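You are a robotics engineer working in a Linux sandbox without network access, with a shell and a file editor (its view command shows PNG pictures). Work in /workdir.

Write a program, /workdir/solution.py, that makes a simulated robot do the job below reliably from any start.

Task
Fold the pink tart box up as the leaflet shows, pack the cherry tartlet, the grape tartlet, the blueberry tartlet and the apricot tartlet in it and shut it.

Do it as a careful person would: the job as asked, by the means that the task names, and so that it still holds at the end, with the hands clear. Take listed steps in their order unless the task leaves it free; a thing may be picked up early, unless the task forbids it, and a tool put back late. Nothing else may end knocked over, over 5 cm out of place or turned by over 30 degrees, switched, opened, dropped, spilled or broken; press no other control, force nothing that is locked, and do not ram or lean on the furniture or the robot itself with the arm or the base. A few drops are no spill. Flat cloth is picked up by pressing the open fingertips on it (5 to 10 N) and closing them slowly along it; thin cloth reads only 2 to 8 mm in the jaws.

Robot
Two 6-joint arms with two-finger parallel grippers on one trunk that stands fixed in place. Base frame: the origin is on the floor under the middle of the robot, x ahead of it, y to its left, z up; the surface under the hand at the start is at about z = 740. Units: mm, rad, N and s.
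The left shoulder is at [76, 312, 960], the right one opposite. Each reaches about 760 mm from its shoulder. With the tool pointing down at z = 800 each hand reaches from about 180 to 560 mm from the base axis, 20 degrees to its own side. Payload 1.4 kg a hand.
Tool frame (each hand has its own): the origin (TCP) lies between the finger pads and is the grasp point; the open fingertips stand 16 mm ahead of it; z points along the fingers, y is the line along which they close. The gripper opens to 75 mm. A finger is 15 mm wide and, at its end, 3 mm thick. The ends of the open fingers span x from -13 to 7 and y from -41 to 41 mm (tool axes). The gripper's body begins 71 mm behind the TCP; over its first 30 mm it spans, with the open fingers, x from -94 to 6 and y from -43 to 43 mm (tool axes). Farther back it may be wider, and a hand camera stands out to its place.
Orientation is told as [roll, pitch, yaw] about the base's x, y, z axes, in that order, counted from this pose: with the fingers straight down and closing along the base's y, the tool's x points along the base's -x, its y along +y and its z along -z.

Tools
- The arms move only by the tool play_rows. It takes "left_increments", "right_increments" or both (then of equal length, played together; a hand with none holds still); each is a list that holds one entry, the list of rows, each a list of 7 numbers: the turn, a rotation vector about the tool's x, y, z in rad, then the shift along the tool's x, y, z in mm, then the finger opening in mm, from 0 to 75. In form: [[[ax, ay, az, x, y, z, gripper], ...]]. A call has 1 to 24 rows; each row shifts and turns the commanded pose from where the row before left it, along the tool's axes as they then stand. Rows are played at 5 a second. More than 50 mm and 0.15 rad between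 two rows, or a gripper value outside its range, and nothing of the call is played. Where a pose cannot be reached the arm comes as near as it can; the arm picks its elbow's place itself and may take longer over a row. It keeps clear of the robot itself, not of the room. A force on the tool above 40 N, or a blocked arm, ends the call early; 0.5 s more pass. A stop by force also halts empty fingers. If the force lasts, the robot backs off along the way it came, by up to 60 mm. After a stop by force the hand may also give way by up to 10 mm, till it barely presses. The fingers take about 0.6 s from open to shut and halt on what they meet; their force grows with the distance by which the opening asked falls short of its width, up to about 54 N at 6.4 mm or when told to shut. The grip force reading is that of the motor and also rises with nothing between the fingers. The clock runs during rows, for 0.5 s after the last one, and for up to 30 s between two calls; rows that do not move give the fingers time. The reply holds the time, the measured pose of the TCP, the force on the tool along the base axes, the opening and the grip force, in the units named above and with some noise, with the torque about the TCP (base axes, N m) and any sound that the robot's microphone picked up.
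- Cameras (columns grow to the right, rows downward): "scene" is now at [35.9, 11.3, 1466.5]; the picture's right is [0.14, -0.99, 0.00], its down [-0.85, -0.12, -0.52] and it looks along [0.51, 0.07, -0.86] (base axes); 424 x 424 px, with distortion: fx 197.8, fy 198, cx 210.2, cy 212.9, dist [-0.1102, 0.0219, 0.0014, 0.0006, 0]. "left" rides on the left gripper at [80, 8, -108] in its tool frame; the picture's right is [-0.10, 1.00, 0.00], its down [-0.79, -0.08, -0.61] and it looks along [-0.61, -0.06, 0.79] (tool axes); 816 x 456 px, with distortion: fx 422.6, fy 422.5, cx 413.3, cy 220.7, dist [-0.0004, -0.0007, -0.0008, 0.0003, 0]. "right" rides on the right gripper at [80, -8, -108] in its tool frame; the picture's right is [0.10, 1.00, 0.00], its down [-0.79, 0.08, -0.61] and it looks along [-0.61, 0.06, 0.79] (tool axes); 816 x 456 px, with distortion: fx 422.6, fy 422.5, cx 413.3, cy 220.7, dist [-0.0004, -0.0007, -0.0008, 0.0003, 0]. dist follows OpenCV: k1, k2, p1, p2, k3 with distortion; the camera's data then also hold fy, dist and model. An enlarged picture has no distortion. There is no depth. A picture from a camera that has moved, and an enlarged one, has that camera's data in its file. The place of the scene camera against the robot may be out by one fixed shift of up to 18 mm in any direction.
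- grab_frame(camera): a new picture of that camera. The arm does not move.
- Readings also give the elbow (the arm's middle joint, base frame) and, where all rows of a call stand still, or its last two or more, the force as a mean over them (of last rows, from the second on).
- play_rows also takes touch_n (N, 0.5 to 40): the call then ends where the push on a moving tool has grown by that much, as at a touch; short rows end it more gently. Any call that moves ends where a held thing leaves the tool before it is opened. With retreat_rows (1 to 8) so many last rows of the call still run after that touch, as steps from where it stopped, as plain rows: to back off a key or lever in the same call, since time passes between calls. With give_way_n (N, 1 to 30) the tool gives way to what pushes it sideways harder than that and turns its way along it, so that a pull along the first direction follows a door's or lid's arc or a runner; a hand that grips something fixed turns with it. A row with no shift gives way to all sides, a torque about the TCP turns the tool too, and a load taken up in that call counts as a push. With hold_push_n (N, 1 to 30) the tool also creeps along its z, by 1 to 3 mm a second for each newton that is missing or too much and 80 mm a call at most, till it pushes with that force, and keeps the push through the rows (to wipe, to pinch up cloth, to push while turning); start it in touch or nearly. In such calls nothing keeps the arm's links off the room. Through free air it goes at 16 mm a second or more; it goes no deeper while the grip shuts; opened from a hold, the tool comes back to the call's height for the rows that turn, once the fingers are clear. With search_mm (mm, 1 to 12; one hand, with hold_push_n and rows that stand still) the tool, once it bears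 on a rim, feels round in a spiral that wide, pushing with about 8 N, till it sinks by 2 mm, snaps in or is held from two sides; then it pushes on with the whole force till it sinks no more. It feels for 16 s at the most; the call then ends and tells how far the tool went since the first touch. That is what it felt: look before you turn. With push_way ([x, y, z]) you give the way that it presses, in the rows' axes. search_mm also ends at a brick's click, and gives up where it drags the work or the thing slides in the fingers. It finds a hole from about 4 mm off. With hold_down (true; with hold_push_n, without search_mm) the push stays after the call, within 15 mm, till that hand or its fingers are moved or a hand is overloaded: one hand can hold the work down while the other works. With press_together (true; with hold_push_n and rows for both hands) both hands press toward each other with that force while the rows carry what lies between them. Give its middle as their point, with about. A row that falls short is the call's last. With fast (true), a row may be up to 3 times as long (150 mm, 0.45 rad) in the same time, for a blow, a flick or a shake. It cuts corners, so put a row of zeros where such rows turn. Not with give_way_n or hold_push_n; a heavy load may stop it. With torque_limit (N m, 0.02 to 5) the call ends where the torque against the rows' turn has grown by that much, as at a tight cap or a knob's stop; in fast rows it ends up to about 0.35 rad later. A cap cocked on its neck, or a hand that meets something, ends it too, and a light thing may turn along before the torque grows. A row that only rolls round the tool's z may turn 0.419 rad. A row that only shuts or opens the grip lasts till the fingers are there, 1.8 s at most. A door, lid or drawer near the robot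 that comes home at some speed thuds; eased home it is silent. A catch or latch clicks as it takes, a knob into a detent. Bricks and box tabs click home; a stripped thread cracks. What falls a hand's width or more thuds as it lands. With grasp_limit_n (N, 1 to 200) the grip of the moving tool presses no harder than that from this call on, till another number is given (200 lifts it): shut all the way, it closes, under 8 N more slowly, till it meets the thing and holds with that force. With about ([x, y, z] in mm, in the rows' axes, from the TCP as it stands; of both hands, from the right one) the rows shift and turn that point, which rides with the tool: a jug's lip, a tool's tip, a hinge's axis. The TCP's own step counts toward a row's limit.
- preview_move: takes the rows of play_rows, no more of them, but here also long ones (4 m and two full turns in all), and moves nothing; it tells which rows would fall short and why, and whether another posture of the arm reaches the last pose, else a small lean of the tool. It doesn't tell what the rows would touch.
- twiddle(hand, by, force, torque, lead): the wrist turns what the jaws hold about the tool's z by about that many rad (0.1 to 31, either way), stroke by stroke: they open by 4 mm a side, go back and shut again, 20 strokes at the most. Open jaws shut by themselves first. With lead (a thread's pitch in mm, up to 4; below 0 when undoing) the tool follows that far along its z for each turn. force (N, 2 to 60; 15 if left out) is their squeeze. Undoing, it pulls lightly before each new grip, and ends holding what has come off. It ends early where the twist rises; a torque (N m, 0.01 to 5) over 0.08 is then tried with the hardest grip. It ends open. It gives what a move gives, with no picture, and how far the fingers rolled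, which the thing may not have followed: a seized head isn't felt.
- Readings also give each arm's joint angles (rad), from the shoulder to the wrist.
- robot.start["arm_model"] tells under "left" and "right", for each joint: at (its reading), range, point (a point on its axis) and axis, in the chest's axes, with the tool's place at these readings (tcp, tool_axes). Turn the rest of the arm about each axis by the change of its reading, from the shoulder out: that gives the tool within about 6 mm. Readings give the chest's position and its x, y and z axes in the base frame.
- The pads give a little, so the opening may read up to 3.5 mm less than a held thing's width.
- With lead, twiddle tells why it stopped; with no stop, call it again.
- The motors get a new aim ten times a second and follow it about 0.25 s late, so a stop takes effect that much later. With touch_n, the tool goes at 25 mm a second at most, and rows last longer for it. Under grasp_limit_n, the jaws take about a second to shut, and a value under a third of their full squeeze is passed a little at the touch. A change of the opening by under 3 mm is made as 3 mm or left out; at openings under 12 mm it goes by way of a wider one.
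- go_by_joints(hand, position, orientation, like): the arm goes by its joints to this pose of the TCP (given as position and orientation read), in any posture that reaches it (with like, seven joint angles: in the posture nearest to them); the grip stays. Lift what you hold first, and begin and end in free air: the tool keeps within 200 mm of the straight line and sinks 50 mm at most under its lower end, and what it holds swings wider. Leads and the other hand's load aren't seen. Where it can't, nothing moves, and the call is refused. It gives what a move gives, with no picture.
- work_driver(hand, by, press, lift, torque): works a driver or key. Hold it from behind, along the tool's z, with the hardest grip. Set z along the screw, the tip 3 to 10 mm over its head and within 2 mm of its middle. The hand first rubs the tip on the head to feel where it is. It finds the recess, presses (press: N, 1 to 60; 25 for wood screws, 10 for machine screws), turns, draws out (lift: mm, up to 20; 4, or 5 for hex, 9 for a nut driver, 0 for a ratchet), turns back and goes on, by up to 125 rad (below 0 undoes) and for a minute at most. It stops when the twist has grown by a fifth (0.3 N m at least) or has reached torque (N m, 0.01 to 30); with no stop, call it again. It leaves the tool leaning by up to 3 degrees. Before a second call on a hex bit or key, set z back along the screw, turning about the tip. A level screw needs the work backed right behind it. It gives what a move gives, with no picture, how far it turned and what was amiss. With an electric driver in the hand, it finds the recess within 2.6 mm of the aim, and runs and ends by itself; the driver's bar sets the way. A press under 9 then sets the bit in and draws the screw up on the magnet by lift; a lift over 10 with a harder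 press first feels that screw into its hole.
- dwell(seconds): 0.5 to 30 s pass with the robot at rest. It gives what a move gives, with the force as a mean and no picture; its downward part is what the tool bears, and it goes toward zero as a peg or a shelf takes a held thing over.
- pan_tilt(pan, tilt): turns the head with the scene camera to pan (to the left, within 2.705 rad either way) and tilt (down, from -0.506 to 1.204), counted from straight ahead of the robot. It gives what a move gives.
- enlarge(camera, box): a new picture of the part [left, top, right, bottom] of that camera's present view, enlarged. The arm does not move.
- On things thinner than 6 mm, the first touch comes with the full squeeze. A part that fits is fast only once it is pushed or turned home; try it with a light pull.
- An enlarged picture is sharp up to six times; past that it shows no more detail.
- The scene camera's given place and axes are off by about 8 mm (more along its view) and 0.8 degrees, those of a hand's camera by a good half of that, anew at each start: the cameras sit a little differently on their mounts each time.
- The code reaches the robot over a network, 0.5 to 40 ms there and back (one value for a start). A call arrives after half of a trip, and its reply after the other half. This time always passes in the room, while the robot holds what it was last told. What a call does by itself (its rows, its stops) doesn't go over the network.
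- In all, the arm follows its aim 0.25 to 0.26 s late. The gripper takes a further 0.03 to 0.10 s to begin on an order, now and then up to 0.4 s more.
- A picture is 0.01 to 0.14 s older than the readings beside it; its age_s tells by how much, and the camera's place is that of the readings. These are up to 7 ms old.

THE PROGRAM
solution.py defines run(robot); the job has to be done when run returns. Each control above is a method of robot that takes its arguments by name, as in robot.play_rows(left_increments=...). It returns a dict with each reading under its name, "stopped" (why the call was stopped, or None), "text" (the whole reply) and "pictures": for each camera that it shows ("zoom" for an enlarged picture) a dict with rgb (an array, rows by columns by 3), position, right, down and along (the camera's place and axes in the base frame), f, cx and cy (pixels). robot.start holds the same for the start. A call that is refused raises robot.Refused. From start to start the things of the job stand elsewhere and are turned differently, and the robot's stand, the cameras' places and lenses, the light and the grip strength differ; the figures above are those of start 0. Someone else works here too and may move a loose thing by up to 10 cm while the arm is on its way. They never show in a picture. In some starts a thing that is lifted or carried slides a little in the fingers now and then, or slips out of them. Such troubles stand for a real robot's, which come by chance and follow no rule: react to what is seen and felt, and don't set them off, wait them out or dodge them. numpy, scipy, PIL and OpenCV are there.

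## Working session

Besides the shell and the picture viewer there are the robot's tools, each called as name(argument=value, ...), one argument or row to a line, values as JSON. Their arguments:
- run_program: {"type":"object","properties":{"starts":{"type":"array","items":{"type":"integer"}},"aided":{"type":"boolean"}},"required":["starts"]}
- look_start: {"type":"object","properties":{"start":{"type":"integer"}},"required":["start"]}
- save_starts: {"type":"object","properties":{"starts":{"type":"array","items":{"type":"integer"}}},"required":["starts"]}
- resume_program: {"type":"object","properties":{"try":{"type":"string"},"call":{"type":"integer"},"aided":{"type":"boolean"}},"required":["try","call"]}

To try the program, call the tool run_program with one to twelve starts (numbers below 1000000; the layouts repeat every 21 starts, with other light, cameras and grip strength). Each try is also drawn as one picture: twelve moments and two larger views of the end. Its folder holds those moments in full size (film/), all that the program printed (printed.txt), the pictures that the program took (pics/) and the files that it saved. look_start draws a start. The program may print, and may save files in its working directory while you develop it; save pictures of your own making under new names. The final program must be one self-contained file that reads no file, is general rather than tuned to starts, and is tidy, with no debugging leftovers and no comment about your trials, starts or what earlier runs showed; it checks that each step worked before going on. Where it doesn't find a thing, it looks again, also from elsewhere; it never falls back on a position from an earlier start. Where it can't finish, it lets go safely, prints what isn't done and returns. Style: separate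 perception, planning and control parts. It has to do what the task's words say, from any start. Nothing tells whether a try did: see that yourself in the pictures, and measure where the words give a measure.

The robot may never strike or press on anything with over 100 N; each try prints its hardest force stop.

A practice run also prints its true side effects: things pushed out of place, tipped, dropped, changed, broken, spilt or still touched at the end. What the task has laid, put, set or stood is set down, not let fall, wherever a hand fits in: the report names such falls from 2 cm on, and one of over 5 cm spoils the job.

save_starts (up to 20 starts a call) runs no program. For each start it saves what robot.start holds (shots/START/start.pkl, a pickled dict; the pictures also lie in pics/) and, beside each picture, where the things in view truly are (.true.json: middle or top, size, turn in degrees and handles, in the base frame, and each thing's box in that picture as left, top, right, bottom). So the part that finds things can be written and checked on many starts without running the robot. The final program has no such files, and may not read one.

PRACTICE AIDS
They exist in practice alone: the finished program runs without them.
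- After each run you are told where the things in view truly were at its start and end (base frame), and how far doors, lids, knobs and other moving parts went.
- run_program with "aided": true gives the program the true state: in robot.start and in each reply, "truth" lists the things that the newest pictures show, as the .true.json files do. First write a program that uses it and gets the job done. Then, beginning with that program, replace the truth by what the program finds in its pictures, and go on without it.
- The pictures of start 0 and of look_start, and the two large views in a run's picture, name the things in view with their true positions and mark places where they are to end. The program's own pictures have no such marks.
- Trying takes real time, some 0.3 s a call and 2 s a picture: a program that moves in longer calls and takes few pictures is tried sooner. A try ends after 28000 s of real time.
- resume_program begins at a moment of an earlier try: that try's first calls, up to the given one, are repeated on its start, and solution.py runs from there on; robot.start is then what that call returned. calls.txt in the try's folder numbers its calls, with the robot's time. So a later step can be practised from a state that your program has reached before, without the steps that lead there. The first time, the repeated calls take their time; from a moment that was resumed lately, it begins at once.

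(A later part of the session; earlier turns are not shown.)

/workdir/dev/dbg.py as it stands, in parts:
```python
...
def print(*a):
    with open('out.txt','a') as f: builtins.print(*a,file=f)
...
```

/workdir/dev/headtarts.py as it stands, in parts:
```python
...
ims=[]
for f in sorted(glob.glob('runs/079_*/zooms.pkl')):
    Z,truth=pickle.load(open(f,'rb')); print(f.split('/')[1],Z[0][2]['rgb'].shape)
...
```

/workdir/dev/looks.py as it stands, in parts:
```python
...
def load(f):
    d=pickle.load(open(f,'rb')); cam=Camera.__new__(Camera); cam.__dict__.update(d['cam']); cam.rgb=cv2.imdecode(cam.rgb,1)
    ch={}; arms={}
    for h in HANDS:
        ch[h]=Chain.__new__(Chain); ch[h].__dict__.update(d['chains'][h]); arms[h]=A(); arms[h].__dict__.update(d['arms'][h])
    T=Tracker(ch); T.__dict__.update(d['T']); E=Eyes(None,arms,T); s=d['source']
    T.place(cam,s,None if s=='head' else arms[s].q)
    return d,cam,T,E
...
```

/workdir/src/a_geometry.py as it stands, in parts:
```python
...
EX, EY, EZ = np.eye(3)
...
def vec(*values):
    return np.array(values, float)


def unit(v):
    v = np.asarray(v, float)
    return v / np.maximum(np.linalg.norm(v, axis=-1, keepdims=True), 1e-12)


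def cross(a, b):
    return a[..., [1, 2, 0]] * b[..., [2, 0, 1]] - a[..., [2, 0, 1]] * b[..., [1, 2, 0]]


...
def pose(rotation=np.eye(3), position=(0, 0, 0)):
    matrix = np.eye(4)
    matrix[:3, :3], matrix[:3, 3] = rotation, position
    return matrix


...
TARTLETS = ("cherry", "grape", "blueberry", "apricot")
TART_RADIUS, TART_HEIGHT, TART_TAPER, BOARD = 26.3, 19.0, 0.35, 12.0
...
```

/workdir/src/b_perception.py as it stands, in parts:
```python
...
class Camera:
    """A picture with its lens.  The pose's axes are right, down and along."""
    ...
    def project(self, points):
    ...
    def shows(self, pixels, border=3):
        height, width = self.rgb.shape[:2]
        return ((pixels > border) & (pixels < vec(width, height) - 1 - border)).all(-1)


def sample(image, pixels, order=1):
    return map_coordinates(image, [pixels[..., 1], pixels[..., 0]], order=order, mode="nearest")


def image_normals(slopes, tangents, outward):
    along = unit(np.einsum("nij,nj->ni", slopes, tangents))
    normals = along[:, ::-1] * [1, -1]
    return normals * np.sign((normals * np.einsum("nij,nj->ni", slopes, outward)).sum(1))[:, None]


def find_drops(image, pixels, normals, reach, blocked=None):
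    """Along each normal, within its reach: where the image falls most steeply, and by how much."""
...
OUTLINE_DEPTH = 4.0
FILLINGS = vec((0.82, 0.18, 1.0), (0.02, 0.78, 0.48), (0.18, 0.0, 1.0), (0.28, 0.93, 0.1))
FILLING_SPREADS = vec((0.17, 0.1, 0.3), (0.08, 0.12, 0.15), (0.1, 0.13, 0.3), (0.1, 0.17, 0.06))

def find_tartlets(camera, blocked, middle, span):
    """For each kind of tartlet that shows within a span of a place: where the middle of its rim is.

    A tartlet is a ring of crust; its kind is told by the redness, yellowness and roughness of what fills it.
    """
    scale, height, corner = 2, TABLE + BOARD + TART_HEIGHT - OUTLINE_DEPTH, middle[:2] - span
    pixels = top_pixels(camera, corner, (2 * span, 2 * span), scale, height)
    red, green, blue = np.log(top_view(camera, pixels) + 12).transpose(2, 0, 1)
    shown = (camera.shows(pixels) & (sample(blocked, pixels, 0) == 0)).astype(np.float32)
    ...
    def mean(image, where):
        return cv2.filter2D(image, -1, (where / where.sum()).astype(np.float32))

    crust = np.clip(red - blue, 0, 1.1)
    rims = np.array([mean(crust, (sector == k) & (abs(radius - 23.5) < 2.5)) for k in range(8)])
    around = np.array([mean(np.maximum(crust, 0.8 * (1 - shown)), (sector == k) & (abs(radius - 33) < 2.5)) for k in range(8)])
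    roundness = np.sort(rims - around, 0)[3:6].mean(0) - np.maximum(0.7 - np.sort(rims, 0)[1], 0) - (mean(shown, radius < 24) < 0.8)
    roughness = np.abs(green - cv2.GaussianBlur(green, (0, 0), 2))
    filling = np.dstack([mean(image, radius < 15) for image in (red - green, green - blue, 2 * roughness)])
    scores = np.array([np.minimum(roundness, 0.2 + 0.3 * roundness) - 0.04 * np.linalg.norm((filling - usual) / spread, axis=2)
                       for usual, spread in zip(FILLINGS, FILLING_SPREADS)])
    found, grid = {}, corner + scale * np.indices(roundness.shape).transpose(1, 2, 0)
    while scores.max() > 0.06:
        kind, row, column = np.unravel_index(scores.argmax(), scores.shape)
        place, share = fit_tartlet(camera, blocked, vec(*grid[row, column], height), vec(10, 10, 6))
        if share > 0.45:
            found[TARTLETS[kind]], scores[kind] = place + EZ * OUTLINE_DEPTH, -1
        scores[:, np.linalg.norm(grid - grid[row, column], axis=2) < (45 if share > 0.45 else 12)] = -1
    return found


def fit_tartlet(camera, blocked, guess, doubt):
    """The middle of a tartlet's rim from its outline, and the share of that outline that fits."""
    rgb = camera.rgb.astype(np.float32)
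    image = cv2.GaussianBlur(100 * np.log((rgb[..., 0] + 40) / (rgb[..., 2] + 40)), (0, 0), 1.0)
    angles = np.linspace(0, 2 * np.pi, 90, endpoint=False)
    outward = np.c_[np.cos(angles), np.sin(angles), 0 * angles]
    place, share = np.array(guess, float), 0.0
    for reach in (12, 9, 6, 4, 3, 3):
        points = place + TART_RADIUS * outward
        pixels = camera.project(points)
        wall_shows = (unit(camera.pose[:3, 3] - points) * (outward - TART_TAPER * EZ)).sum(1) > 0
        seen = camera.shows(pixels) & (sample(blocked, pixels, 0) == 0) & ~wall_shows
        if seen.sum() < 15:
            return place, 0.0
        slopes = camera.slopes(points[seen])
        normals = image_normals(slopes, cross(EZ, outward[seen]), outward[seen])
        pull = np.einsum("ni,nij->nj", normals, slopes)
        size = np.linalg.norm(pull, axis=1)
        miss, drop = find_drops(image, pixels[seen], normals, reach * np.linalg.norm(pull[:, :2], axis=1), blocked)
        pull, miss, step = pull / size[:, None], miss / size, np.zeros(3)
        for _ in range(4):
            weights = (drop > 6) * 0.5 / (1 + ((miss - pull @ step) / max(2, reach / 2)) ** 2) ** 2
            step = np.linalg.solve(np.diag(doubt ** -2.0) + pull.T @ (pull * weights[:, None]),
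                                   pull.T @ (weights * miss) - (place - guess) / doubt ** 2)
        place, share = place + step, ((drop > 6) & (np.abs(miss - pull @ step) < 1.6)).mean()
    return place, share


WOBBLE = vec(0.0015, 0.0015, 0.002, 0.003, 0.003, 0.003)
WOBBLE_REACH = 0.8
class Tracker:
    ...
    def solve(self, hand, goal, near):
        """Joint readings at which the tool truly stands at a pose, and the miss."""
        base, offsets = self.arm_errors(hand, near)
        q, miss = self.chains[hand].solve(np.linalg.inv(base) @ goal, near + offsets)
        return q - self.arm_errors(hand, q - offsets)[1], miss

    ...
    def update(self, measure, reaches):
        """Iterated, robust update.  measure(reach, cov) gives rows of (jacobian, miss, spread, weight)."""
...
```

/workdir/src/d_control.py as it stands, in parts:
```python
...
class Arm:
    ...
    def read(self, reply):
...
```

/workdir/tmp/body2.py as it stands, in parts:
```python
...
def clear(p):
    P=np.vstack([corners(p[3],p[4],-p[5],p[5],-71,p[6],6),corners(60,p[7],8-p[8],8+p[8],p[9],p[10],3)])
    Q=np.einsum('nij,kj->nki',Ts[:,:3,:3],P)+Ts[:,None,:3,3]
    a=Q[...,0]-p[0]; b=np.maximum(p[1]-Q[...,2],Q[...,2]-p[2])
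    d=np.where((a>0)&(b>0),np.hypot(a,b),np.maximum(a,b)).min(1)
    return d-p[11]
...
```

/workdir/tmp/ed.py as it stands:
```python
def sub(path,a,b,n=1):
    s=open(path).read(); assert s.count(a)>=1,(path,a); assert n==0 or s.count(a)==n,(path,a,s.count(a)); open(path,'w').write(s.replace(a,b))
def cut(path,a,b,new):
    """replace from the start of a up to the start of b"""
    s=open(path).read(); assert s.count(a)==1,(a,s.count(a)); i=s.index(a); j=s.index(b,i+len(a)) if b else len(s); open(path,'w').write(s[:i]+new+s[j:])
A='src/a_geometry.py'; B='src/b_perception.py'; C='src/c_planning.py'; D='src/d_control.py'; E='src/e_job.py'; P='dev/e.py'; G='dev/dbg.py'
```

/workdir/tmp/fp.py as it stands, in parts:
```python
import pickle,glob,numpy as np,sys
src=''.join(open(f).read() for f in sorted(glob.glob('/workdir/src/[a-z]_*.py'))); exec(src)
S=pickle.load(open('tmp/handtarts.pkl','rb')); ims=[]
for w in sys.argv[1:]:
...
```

View /workdir/tmp/a.png

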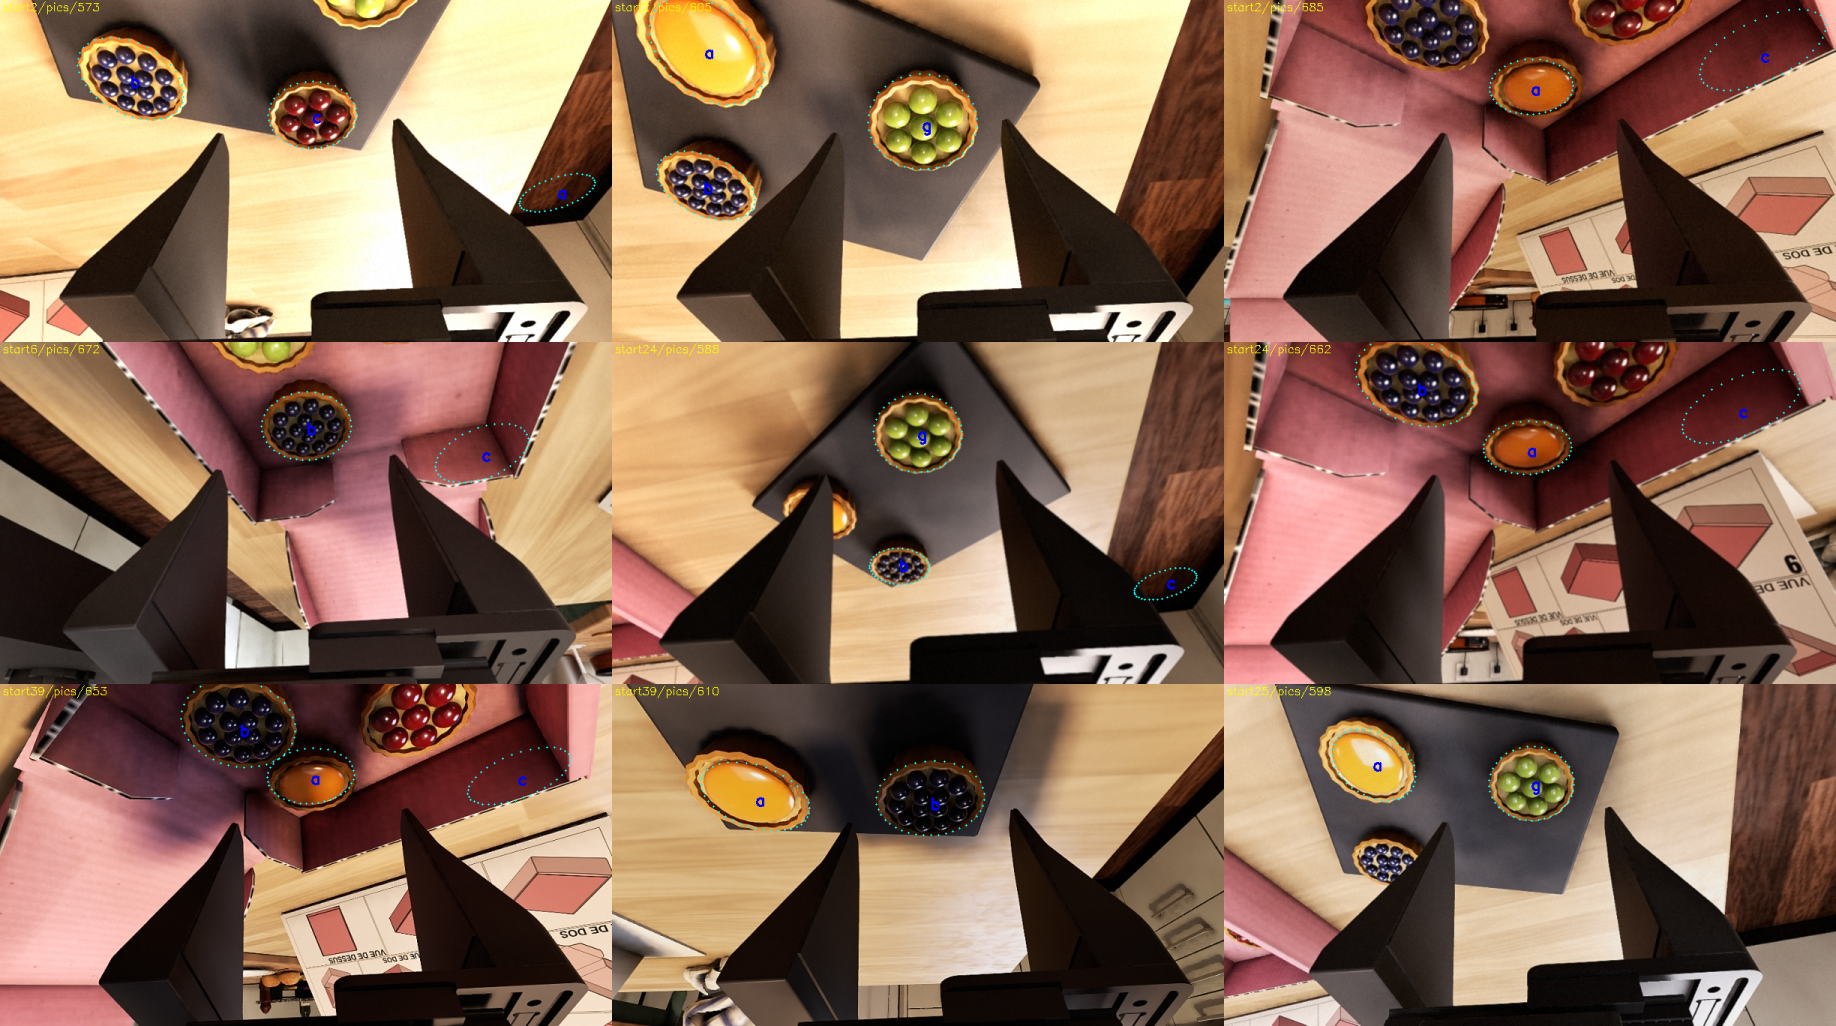

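```bash
cd /workdir && cat > tmp/feat.py <<'E'
import pickle,glob,numpy as np,sys
src=''.join(open(f).read() for f in sorted(glob.glob('/workdir/src/[a-z]_*.py')))
src=src.replace("        if share > 0.45:\n","        OUT.append((kind,place+4*EZ,share,roundness[row,column],scores[kind,row,column],*[np.median(im[max(row-18,0):row+19,max(column-18,0):column+19][(abs(radius-23.5)<2.5)]) if min(row,column)>=18 and max(row,column)<len(im)-19 else np.nan for im in (red,red-green,green-blue)],*filling[row,column]))\n        if share > 0.45:\n"); OUT=[]; exec(src)
np.set_printoptions(precision=2,suppress=True,linewidth=200)
S=[(f,d,m,t,(420,100),400) for f,d,m,t in pickle.load(open('tmp/handtarts.pkl','rb'))]
for f in sorted(glob.glob('runs/079_*/zooms.pkl')):
    Z,truth=pickle.load(open(f,'rb'))
    S+=[(f,d,m,{k:vec(*truth[k+' tartlet']['centre'])+9*EZ for k in TARTLETS},c,r+30) for c,r,d,m in Z]
T,F=[],[]
for f,d,mask,truth,c,r in S:
    cam=Camera.__new__(Camera); cam.__dict__.update(d); OUT.clear(); find_tartlets(cam,mask,vec(*c),r)
    for o in OUT:
        ok=np.abs(o[1]-truth[TARTLETS[o[0]]])[:2].max()<30
        if ok and o[2]>0.45: T.append((o[0],truth[TARTLETS[o[0]]][2]<768,*o[2:]))
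        elif not ok and o[2]>0.3: F.append((o[0],0,*o[2:]))
T,F=np.array(T),np.array(F); print('share round score | ring r r-g g-b | fill r-g g-b rough')
for k in range(4):
  for b in (0,1):
    m=(T[:,0]==k)&(T[:,1]==b); print(TARTLETS[k],b,m.sum()); print('  ',np.nanmin(T[m,2:],0)); print('  ',np.nanmedian(T[m,2:],0)); print('  ',np.nanmax(T[m,2:],0))
print(F[np.argsort(-F[:,2])][:30])
E
python3 tmp/feat.py
```

```text
share round score | ring r r-g g-b | fill r-g g-b rough
cherry 0 46
   [0.79 0.29 0.23 4.34 0.32 0.39 0.51 0.03 0.71]
   [1.   0.78 0.39 5.14 0.44 0.53 0.81 0.16 1.08]
   [1.   0.91 0.44 5.45 0.62 0.66 0.96 0.31 1.58]
cherry 1 25
   [0.9  0.12 0.06 4.13 0.35 0.11 0.55 0.01 0.74]
   [1.   0.44 0.3  4.76 0.62 0.61 0.82 0.13 0.9 ]
   [1.   0.7  0.35 5.29 0.97 0.76 1.16 0.3  1.3 ]
grape 0 62
   [ 0.74  0.11  0.08  4.28  0.22  0.41 -0.09  0.59  0.25]
   [1.   0.73 0.37 5.22 0.34 0.63 0.01 0.83 0.51]
   [1.   0.93 0.41 5.49 0.47 0.79 0.1  1.   0.93]
grape 1 14
   [ 0.79  0.28  0.2   4.23  0.27  0.41 -0.04  0.63  0.34]
   [0.95 0.33 0.24 4.92 0.52 0.66 0.03 0.86 0.55]
   [1.   0.59 0.32 5.34 0.62 0.7  0.11 0.96 0.83]
blueberry 0 64
   [ 0.78  0.21  0.14  3.91  0.24  0.32  0.09 -0.22  0.65]
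   [ 1.    0.57  0.33  5.21  0.37  0.51  0.17 -0.03  1.14]
   [1.   0.77 0.42 5.45 0.52 0.71 0.3  0.27 1.48]
blueberry 1 11
   [ 0.98  0.33  0.24  4.32  0.48  0.5   0.13 -0.23  0.8 ]
   [ 1.    0.4   0.27  4.83  0.53  0.62  0.2  -0.14  0.91]
   [ 1.    0.6   0.33  5.24  0.59  0.69  0.25 -0.    1.11]
apricot 0 63
   [0.47 0.23 0.21 4.15 0.23 0.47 0.07 0.53 0.07]
   [0.99 0.71 0.36 5.26 0.38 0.62 0.31 0.94 0.1 ]
   [1.   0.9  0.43 5.55 0.64 0.77 0.71 1.39 0.2 ]
apricot 1 5
   [0.64 0.27 0.1  4.06 0.58 0.43 0.65 1.04 0.14]
   [0.78 0.35 0.13 4.48 0.71 0.67 0.68 1.15 0.15]
   [1.   0.45 0.18 4.72 0.78 0.73 0.74 1.21 0.19]
[[ 0.    0.    0.81  0.21  0.08   nan   nan   nan  0.64  0.36  0.19]
 [ 3.    0.    0.67  0.6   0.18  4.28  0.68  0.53  0.67  0.56  0.23]
 [ 0.    0.    0.58  0.21  0.09  4.62  0.8   0.    0.8   0.02  0.24]
 [ 0.    0.    0.53  0.25  0.09  4.62  0.93 -0.03  0.93 -0.04  0.05]
 [ 0.    0.    0.5   0.33  0.14  4.7   0.46  0.31  0.46  0.31  0.08]
 [ 0.    0.    0.49  0.2   0.07  4.81  0.76  0.02  0.76  0.04  0.15]
 [ 0.    0.    0.47  0.22  0.09  4.73  0.89  0.06  0.9   0.06  0.1 ]
 [ 0.    0.    0.46  0.32  0.15  4.52  0.94  0.    0.93 -0.    0.06]
 [ 0.    0.    0.41  0.32  0.15  4.62  0.89 -0.04  0.88 -0.04  0.08]
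 [ 0.    0.    0.41  0.19  0.07  4.86  0.79  0.01  0.86  0.02  0.24]
 [ 0.    0.    0.39  0.31  0.15  4.05  0.56  0.38  0.57  0.38  0.2 ]
 [ 3.    0.    0.37  0.4   0.07  5.3   0.65  0.11  0.65  0.11  0.01]
 [ 0.    0.    0.35  0.34  0.18  4.93  0.69  0.14  0.72  0.14  0.07]
 [ 0.    0.    0.35  0.33  0.16  4.19  0.57  0.37  0.57  0.39  0.23]
 [ 0.    0.    0.35  0.27  0.12  4.97  0.47  0.29  0.47  0.27  0.08]
 [ 0.    0.    0.35  0.26  0.12  4.09  0.55  0.37  0.53  0.35  0.22]
 [ 0.    0.    0.34  0.29  0.14  4.    0.54  0.38  0.55  0.36  0.22]
 [ 3.    0.    0.33  0.39  0.07  5.39  0.64  0.11  0.65  0.11  0.02]
 [ 2.    0.    0.33  0.39  0.08  5.33  0.65  0.11  0.65  0.11  0.02]
 [ 0.    0.    0.31  0.25  0.1   4.84  0.44  0.28  0.43  0.28  0.16]
 [ 0.    0.    0.31  0.24  0.08  4.31  0.6   0.46  0.59  0.44  0.19]
 [ 0.    0.    0.31  0.32  0.14  4.71  0.45  0.31  0.46  0.31  0.09]
 [ 0.    0.    0.31  0.24  0.08  4.78  0.47  0.32  0.48  0.33  0.1 ]]
```

```bash
cd /workdir && python3 - <<'E'
exec(open('tmp/ed.py').read())
cut(B,'FILLINGS = vec(','def find_tartlets','''FILLINGS = vec((0.82, 0.16, 0.0), (0.02, 0.82, -0.7), (0.18, -0.03, 0.08), (0.35, 0.95, -2.2))
FILLING_SPREADS = vec((0.17, 0.1, 0.25), (0.08, 0.13, 0.33), (0.1, 0.15, 0.25), (0.18, 0.22, 0.4))


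''')
cut(B,'    filling = np.dstack([mean(image, radius < 15)','    found, grid =','''    filling, ring = (np.dstack([mean(red - green, where), mean(green - blue, where)]) for where in (radius < 15, abs(radius - 23.5) < 2.5))
    looks = np.dstack([filling, np.log(np.maximum(2 * mean(roughness, radius < 15), 0.07))])
    odd = np.array([np.linalg.norm((looks - usual) / spread, axis=2) for usual, spread in zip(FILLINGS, FILLING_SPREADS)])
    scores = np.minimum(roundness, 0.2 + 0.3 * roundness) - 0.04 * odd - (odd > 4.5) - (np.linalg.norm(filling - ring, axis=2) < 0.1)
''')
sub(B,'while scores.max() > 0.06:','while scores.max() > 0.04:')
sub(B,'''        place, share = fit_tartlet(camera, blocked, vec(*grid[row, column], height), vec(10, 10, 6))
        if share > 0.45:''','''        place, share = fit_tartlet(camera, blocked, vec(*grid[row, column], height))
        if share > 0.55:''')
sub(B,'(45 if share > 0.45 else 12)','(45 if share > 0.55 else 12)')
cut(B,'def fit_tartlet(','WOBBLE = vec(','''def fit_tartlet(camera, blocked, guess):
    """The middle of a tartlet's rim from its outline, and the share of that outline that fits.

    The outline's radius may be a little off, too; a filling that is more orange than the crust counts as crust.
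    """
    angles = np.linspace(0, 2 * np.pi, 90, endpoint=False)
    outward = np.c_[np.cos(angles), np.sin(angles), 0 * angles]
    rgb = camera.rgb.astype(np.float32)
    image = cv2.GaussianBlur(100 * np.log((rgb[..., 0] + 40) / (rgb[..., 2] + 40)), (0, 0), 1.0)
    image = np.minimum(image, np.median(sample(image, camera.project(guess + 24 * outward))) + CLIP)
    change, doubt, share = np.zeros(4), vec(10, 10, 6, SR), 0.0
    for reach in (12, 9, 6, 4, 3, 3):
        points = guess + change[:3] + (TART_RADIUS + change[3]) * outward
        pixels = camera.project(points)
        wall_shows = (unit(camera.pose[:3, 3] - points) * (outward - TART_TAPER * EZ)).sum(1) > 0
        seen = camera.shows(pixels) & (sample(blocked, pixels, 0) == 0) & ~wall_shows
        if seen.sum() < 15:
            return guess, 0.0
        slopes = camera.slopes(points[seen])
        normals = image_normals(slopes, cross(EZ, outward[seen]), outward[seen])
        pull = np.einsum("ni,nij->nj", normals, slopes)
        size = np.linalg.norm(pull, axis=1)
        miss, drop = find_drops(image, pixels[seen], normals, reach * np.linalg.norm(pull[:, :2], axis=1), blocked)
        pull, miss, step = np.c_[pull, (pull * outward[seen]).sum(1)] / size[:, None], miss / size, np.zeros(4)
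        for _ in range(4):
            weights = (drop > 6) * 0.5 / (1 + ((miss - pull @ step) / max(2, reach / 2)) ** 2) ** 2
            step = np.linalg.solve(np.diag(doubt ** -2.0) + pull.T @ (pull * weights[:, None]), pull.T @ (weights * miss) - change / doubt ** 2)
        change, share = change + step, ((drop > 6) & (np.abs(miss - pull @ step) < 1.6)).mean()
    return guess + change[:3], share


''')
E
for c in "0 0.35" "8 0.35" "18 0.35" "8 0.6"; do set -- $c; echo "== CLIP $1 SR $2"; sed "s/exec(src)/exec(src); CLIP=$1; SR=$2/" dev/handtarts.py > tmp/h.py; python3 tmp/h.py; done
```

```text
== CLIP 0 SR 0.35
runs/077_start2/pics/573_left.png apricot [253. 221.   1.] [323. 204. 771.]
cherry near 14 z mean 2.2 sd 1.2 min 0 max 5 xy rms 6.3
cherry far 7 z mean 5.7 sd 1.1 min 4 max 8 xy rms 11.7
cherry box 25 z mean 5.5 sd 1.5 min 2 max 9 xy rms 10.4
grape near 19 z mean 2.7 sd 1.1 min 1 max 5 xy rms 6.5
grape far 13 z mean 5.9 sd 2.8 min 1 max 10 xy rms 10.4
grape box 14 z mean 7.9 sd 2.9 min 4 max 13 xy rms 13.6
blueberry near 18 z mean 1.0 sd 1.7 min -2 max 5 xy rms 5.8
blueberry far 24 z mean 3.4 sd 2.5 min -1 max 8 xy rms 8.1
blueberry box 11 z mean 4.8 sd 2.4 min 2 max 10 xy rms 8.9
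apricot near 18 z mean 0.5 sd 2.2 min -4 max 3 xy rms 7.4
apricot far 21 z mean 3.6 sd 4.3 min -10 max 9 xy rms 8.6
apricot box 5 z mean 6.9 sd 1.2 min 5 max 8 xy rms 8.1
112 pictures, missed 0
== CLIP 8 SR 0.35
runs/077_start2/pics/573_left.png apricot [253. 221.   1.] [323. 204. 771.]
cherry near 14 z mean 1.7 sd 1.4 min -2 max 4 xy rms 5.8
cherry far 7 z mean 5.0 sd 1.4 min 3 max 7 xy rms 11.4
cherry box 26 z mean 4.8 sd 1.4 min 1 max 8 xy rms 9.7
grape near 19 z mean 2.5 sd 1.0 min 1 max 4 xy rms 6.5
grape far 13 z mean 4.9 sd 2.5 min 0 max 9 xy rms 10.0
grape box 14 z mean 5.8 sd 2.4 min 2 max 11 xy rms 11.8
blueberry near 18 z mean 0.7 sd 1.7 min -2 max 4 xy rms 5.7
blueberry far 24 z mean 3.1 sd 2.4 min -1 max 8 xy rms 8.0
blueberry box 11 z mean 4.1 sd 2.6 min 0 max 10 xy rms 9.0
apricot near 18 z mean 0.5 sd 2.0 min -3 max 3 xy rms 7.4
apricot far 21 z mean 3.3 sd 4.2 min -10 max 9 xy rms 8.5
apricot box 5 z mean 6.4 sd 1.0 min 5 max 8 xy rms 8.0
112 pictures, missed 0
== CLIP 18 SR 0.35
runs/077_start2/pics/573_left.png apricot [253. 221.   1.] [323. 204. 771.]
cherry near 14 z mean 1.4 sd 1.4 min -2 max 4 xy rms 5.5
cherry far 7 z mean 4.9 sd 1.5 min 3 max 7 xy rms 11.4
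cherry box 27 z mean 4.5 sd 1.6 min 1 max 9 xy rms 9.8
grape near 19 z mean 2.3 sd 0.9 min 1 max 4 xy rms 6.3
grape far 13 z mean 4.5 sd 2.5 min 0 max 9 xy rms 9.8
grape box 14 z mean 4.5 sd 2.2 min 1 max 9 xy rms 10.8
blueberry near 18 z mean 0.4 sd 1.7 min -2 max 4 xy rms 5.6
blueberry far 24 z mean 3.0 sd 2.4 min -1 max 8 xy rms 7.9
blueberry box 11 z mean 3.9 sd 2.6 min 0 max 10 xy rms 9.2
apricot near 18 z mean -2.0 sd 4.0 min -11 max 3 xy rms 8.7
apricot far 21 z mean 1.5 sd 6.7 min -18 max 9 xy rms 8.6
apricot box 5 z mean 3.9 sd 3.5 min -1 max 7 xy rms 8.0
112 pictures, missed 0
== CLIP 8 SR 0.6
runs/077_start2/pics/573_left.png apricot [253. 221.   1.] [323. 204. 771.]
cherry near 14 z mean 1.6 sd 1.2 min -1 max 4 xy rms 5.8
cherry far 7 z mean 3.3 sd 1.0 min 2 max 5 xy rms 10.7
cherry box 26 z mean 5.8 sd 1.2 min 3 max 8 xy rms 10.5
grape near 19 z mean 2.1 sd 0.8 min 1 max 4 xy rms 6.4
grape far 13 z mean 3.6 sd 1.7 min 0 max 5 xy rms 9.5
grape box 14 z mean 6.6 sd 1.7 min 4 max 10 xy rms 12.0
blueberry near 18 z mean 0.6 sd 1.4 min -2 max 3 xy rms 5.7
blueberry far 24 z mean 2.1 sd 1.6 min -1 max 5 xy rms 7.6
blueberry box 11 z mean 5.0 sd 2.1 min 2 max 10 xy rms 8.8
apricot near 18 z mean 0.5 sd 1.9 min -3 max 3 xy rms 7.4
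apricot far 21 z mean 2.3 sd 3.0 min -8 max 6 xy rms 8.1
apricot box 5 z mean 7.0 sd 0.9 min 6 max 8 xy rms 8.1
112 pictures, missed 0
```

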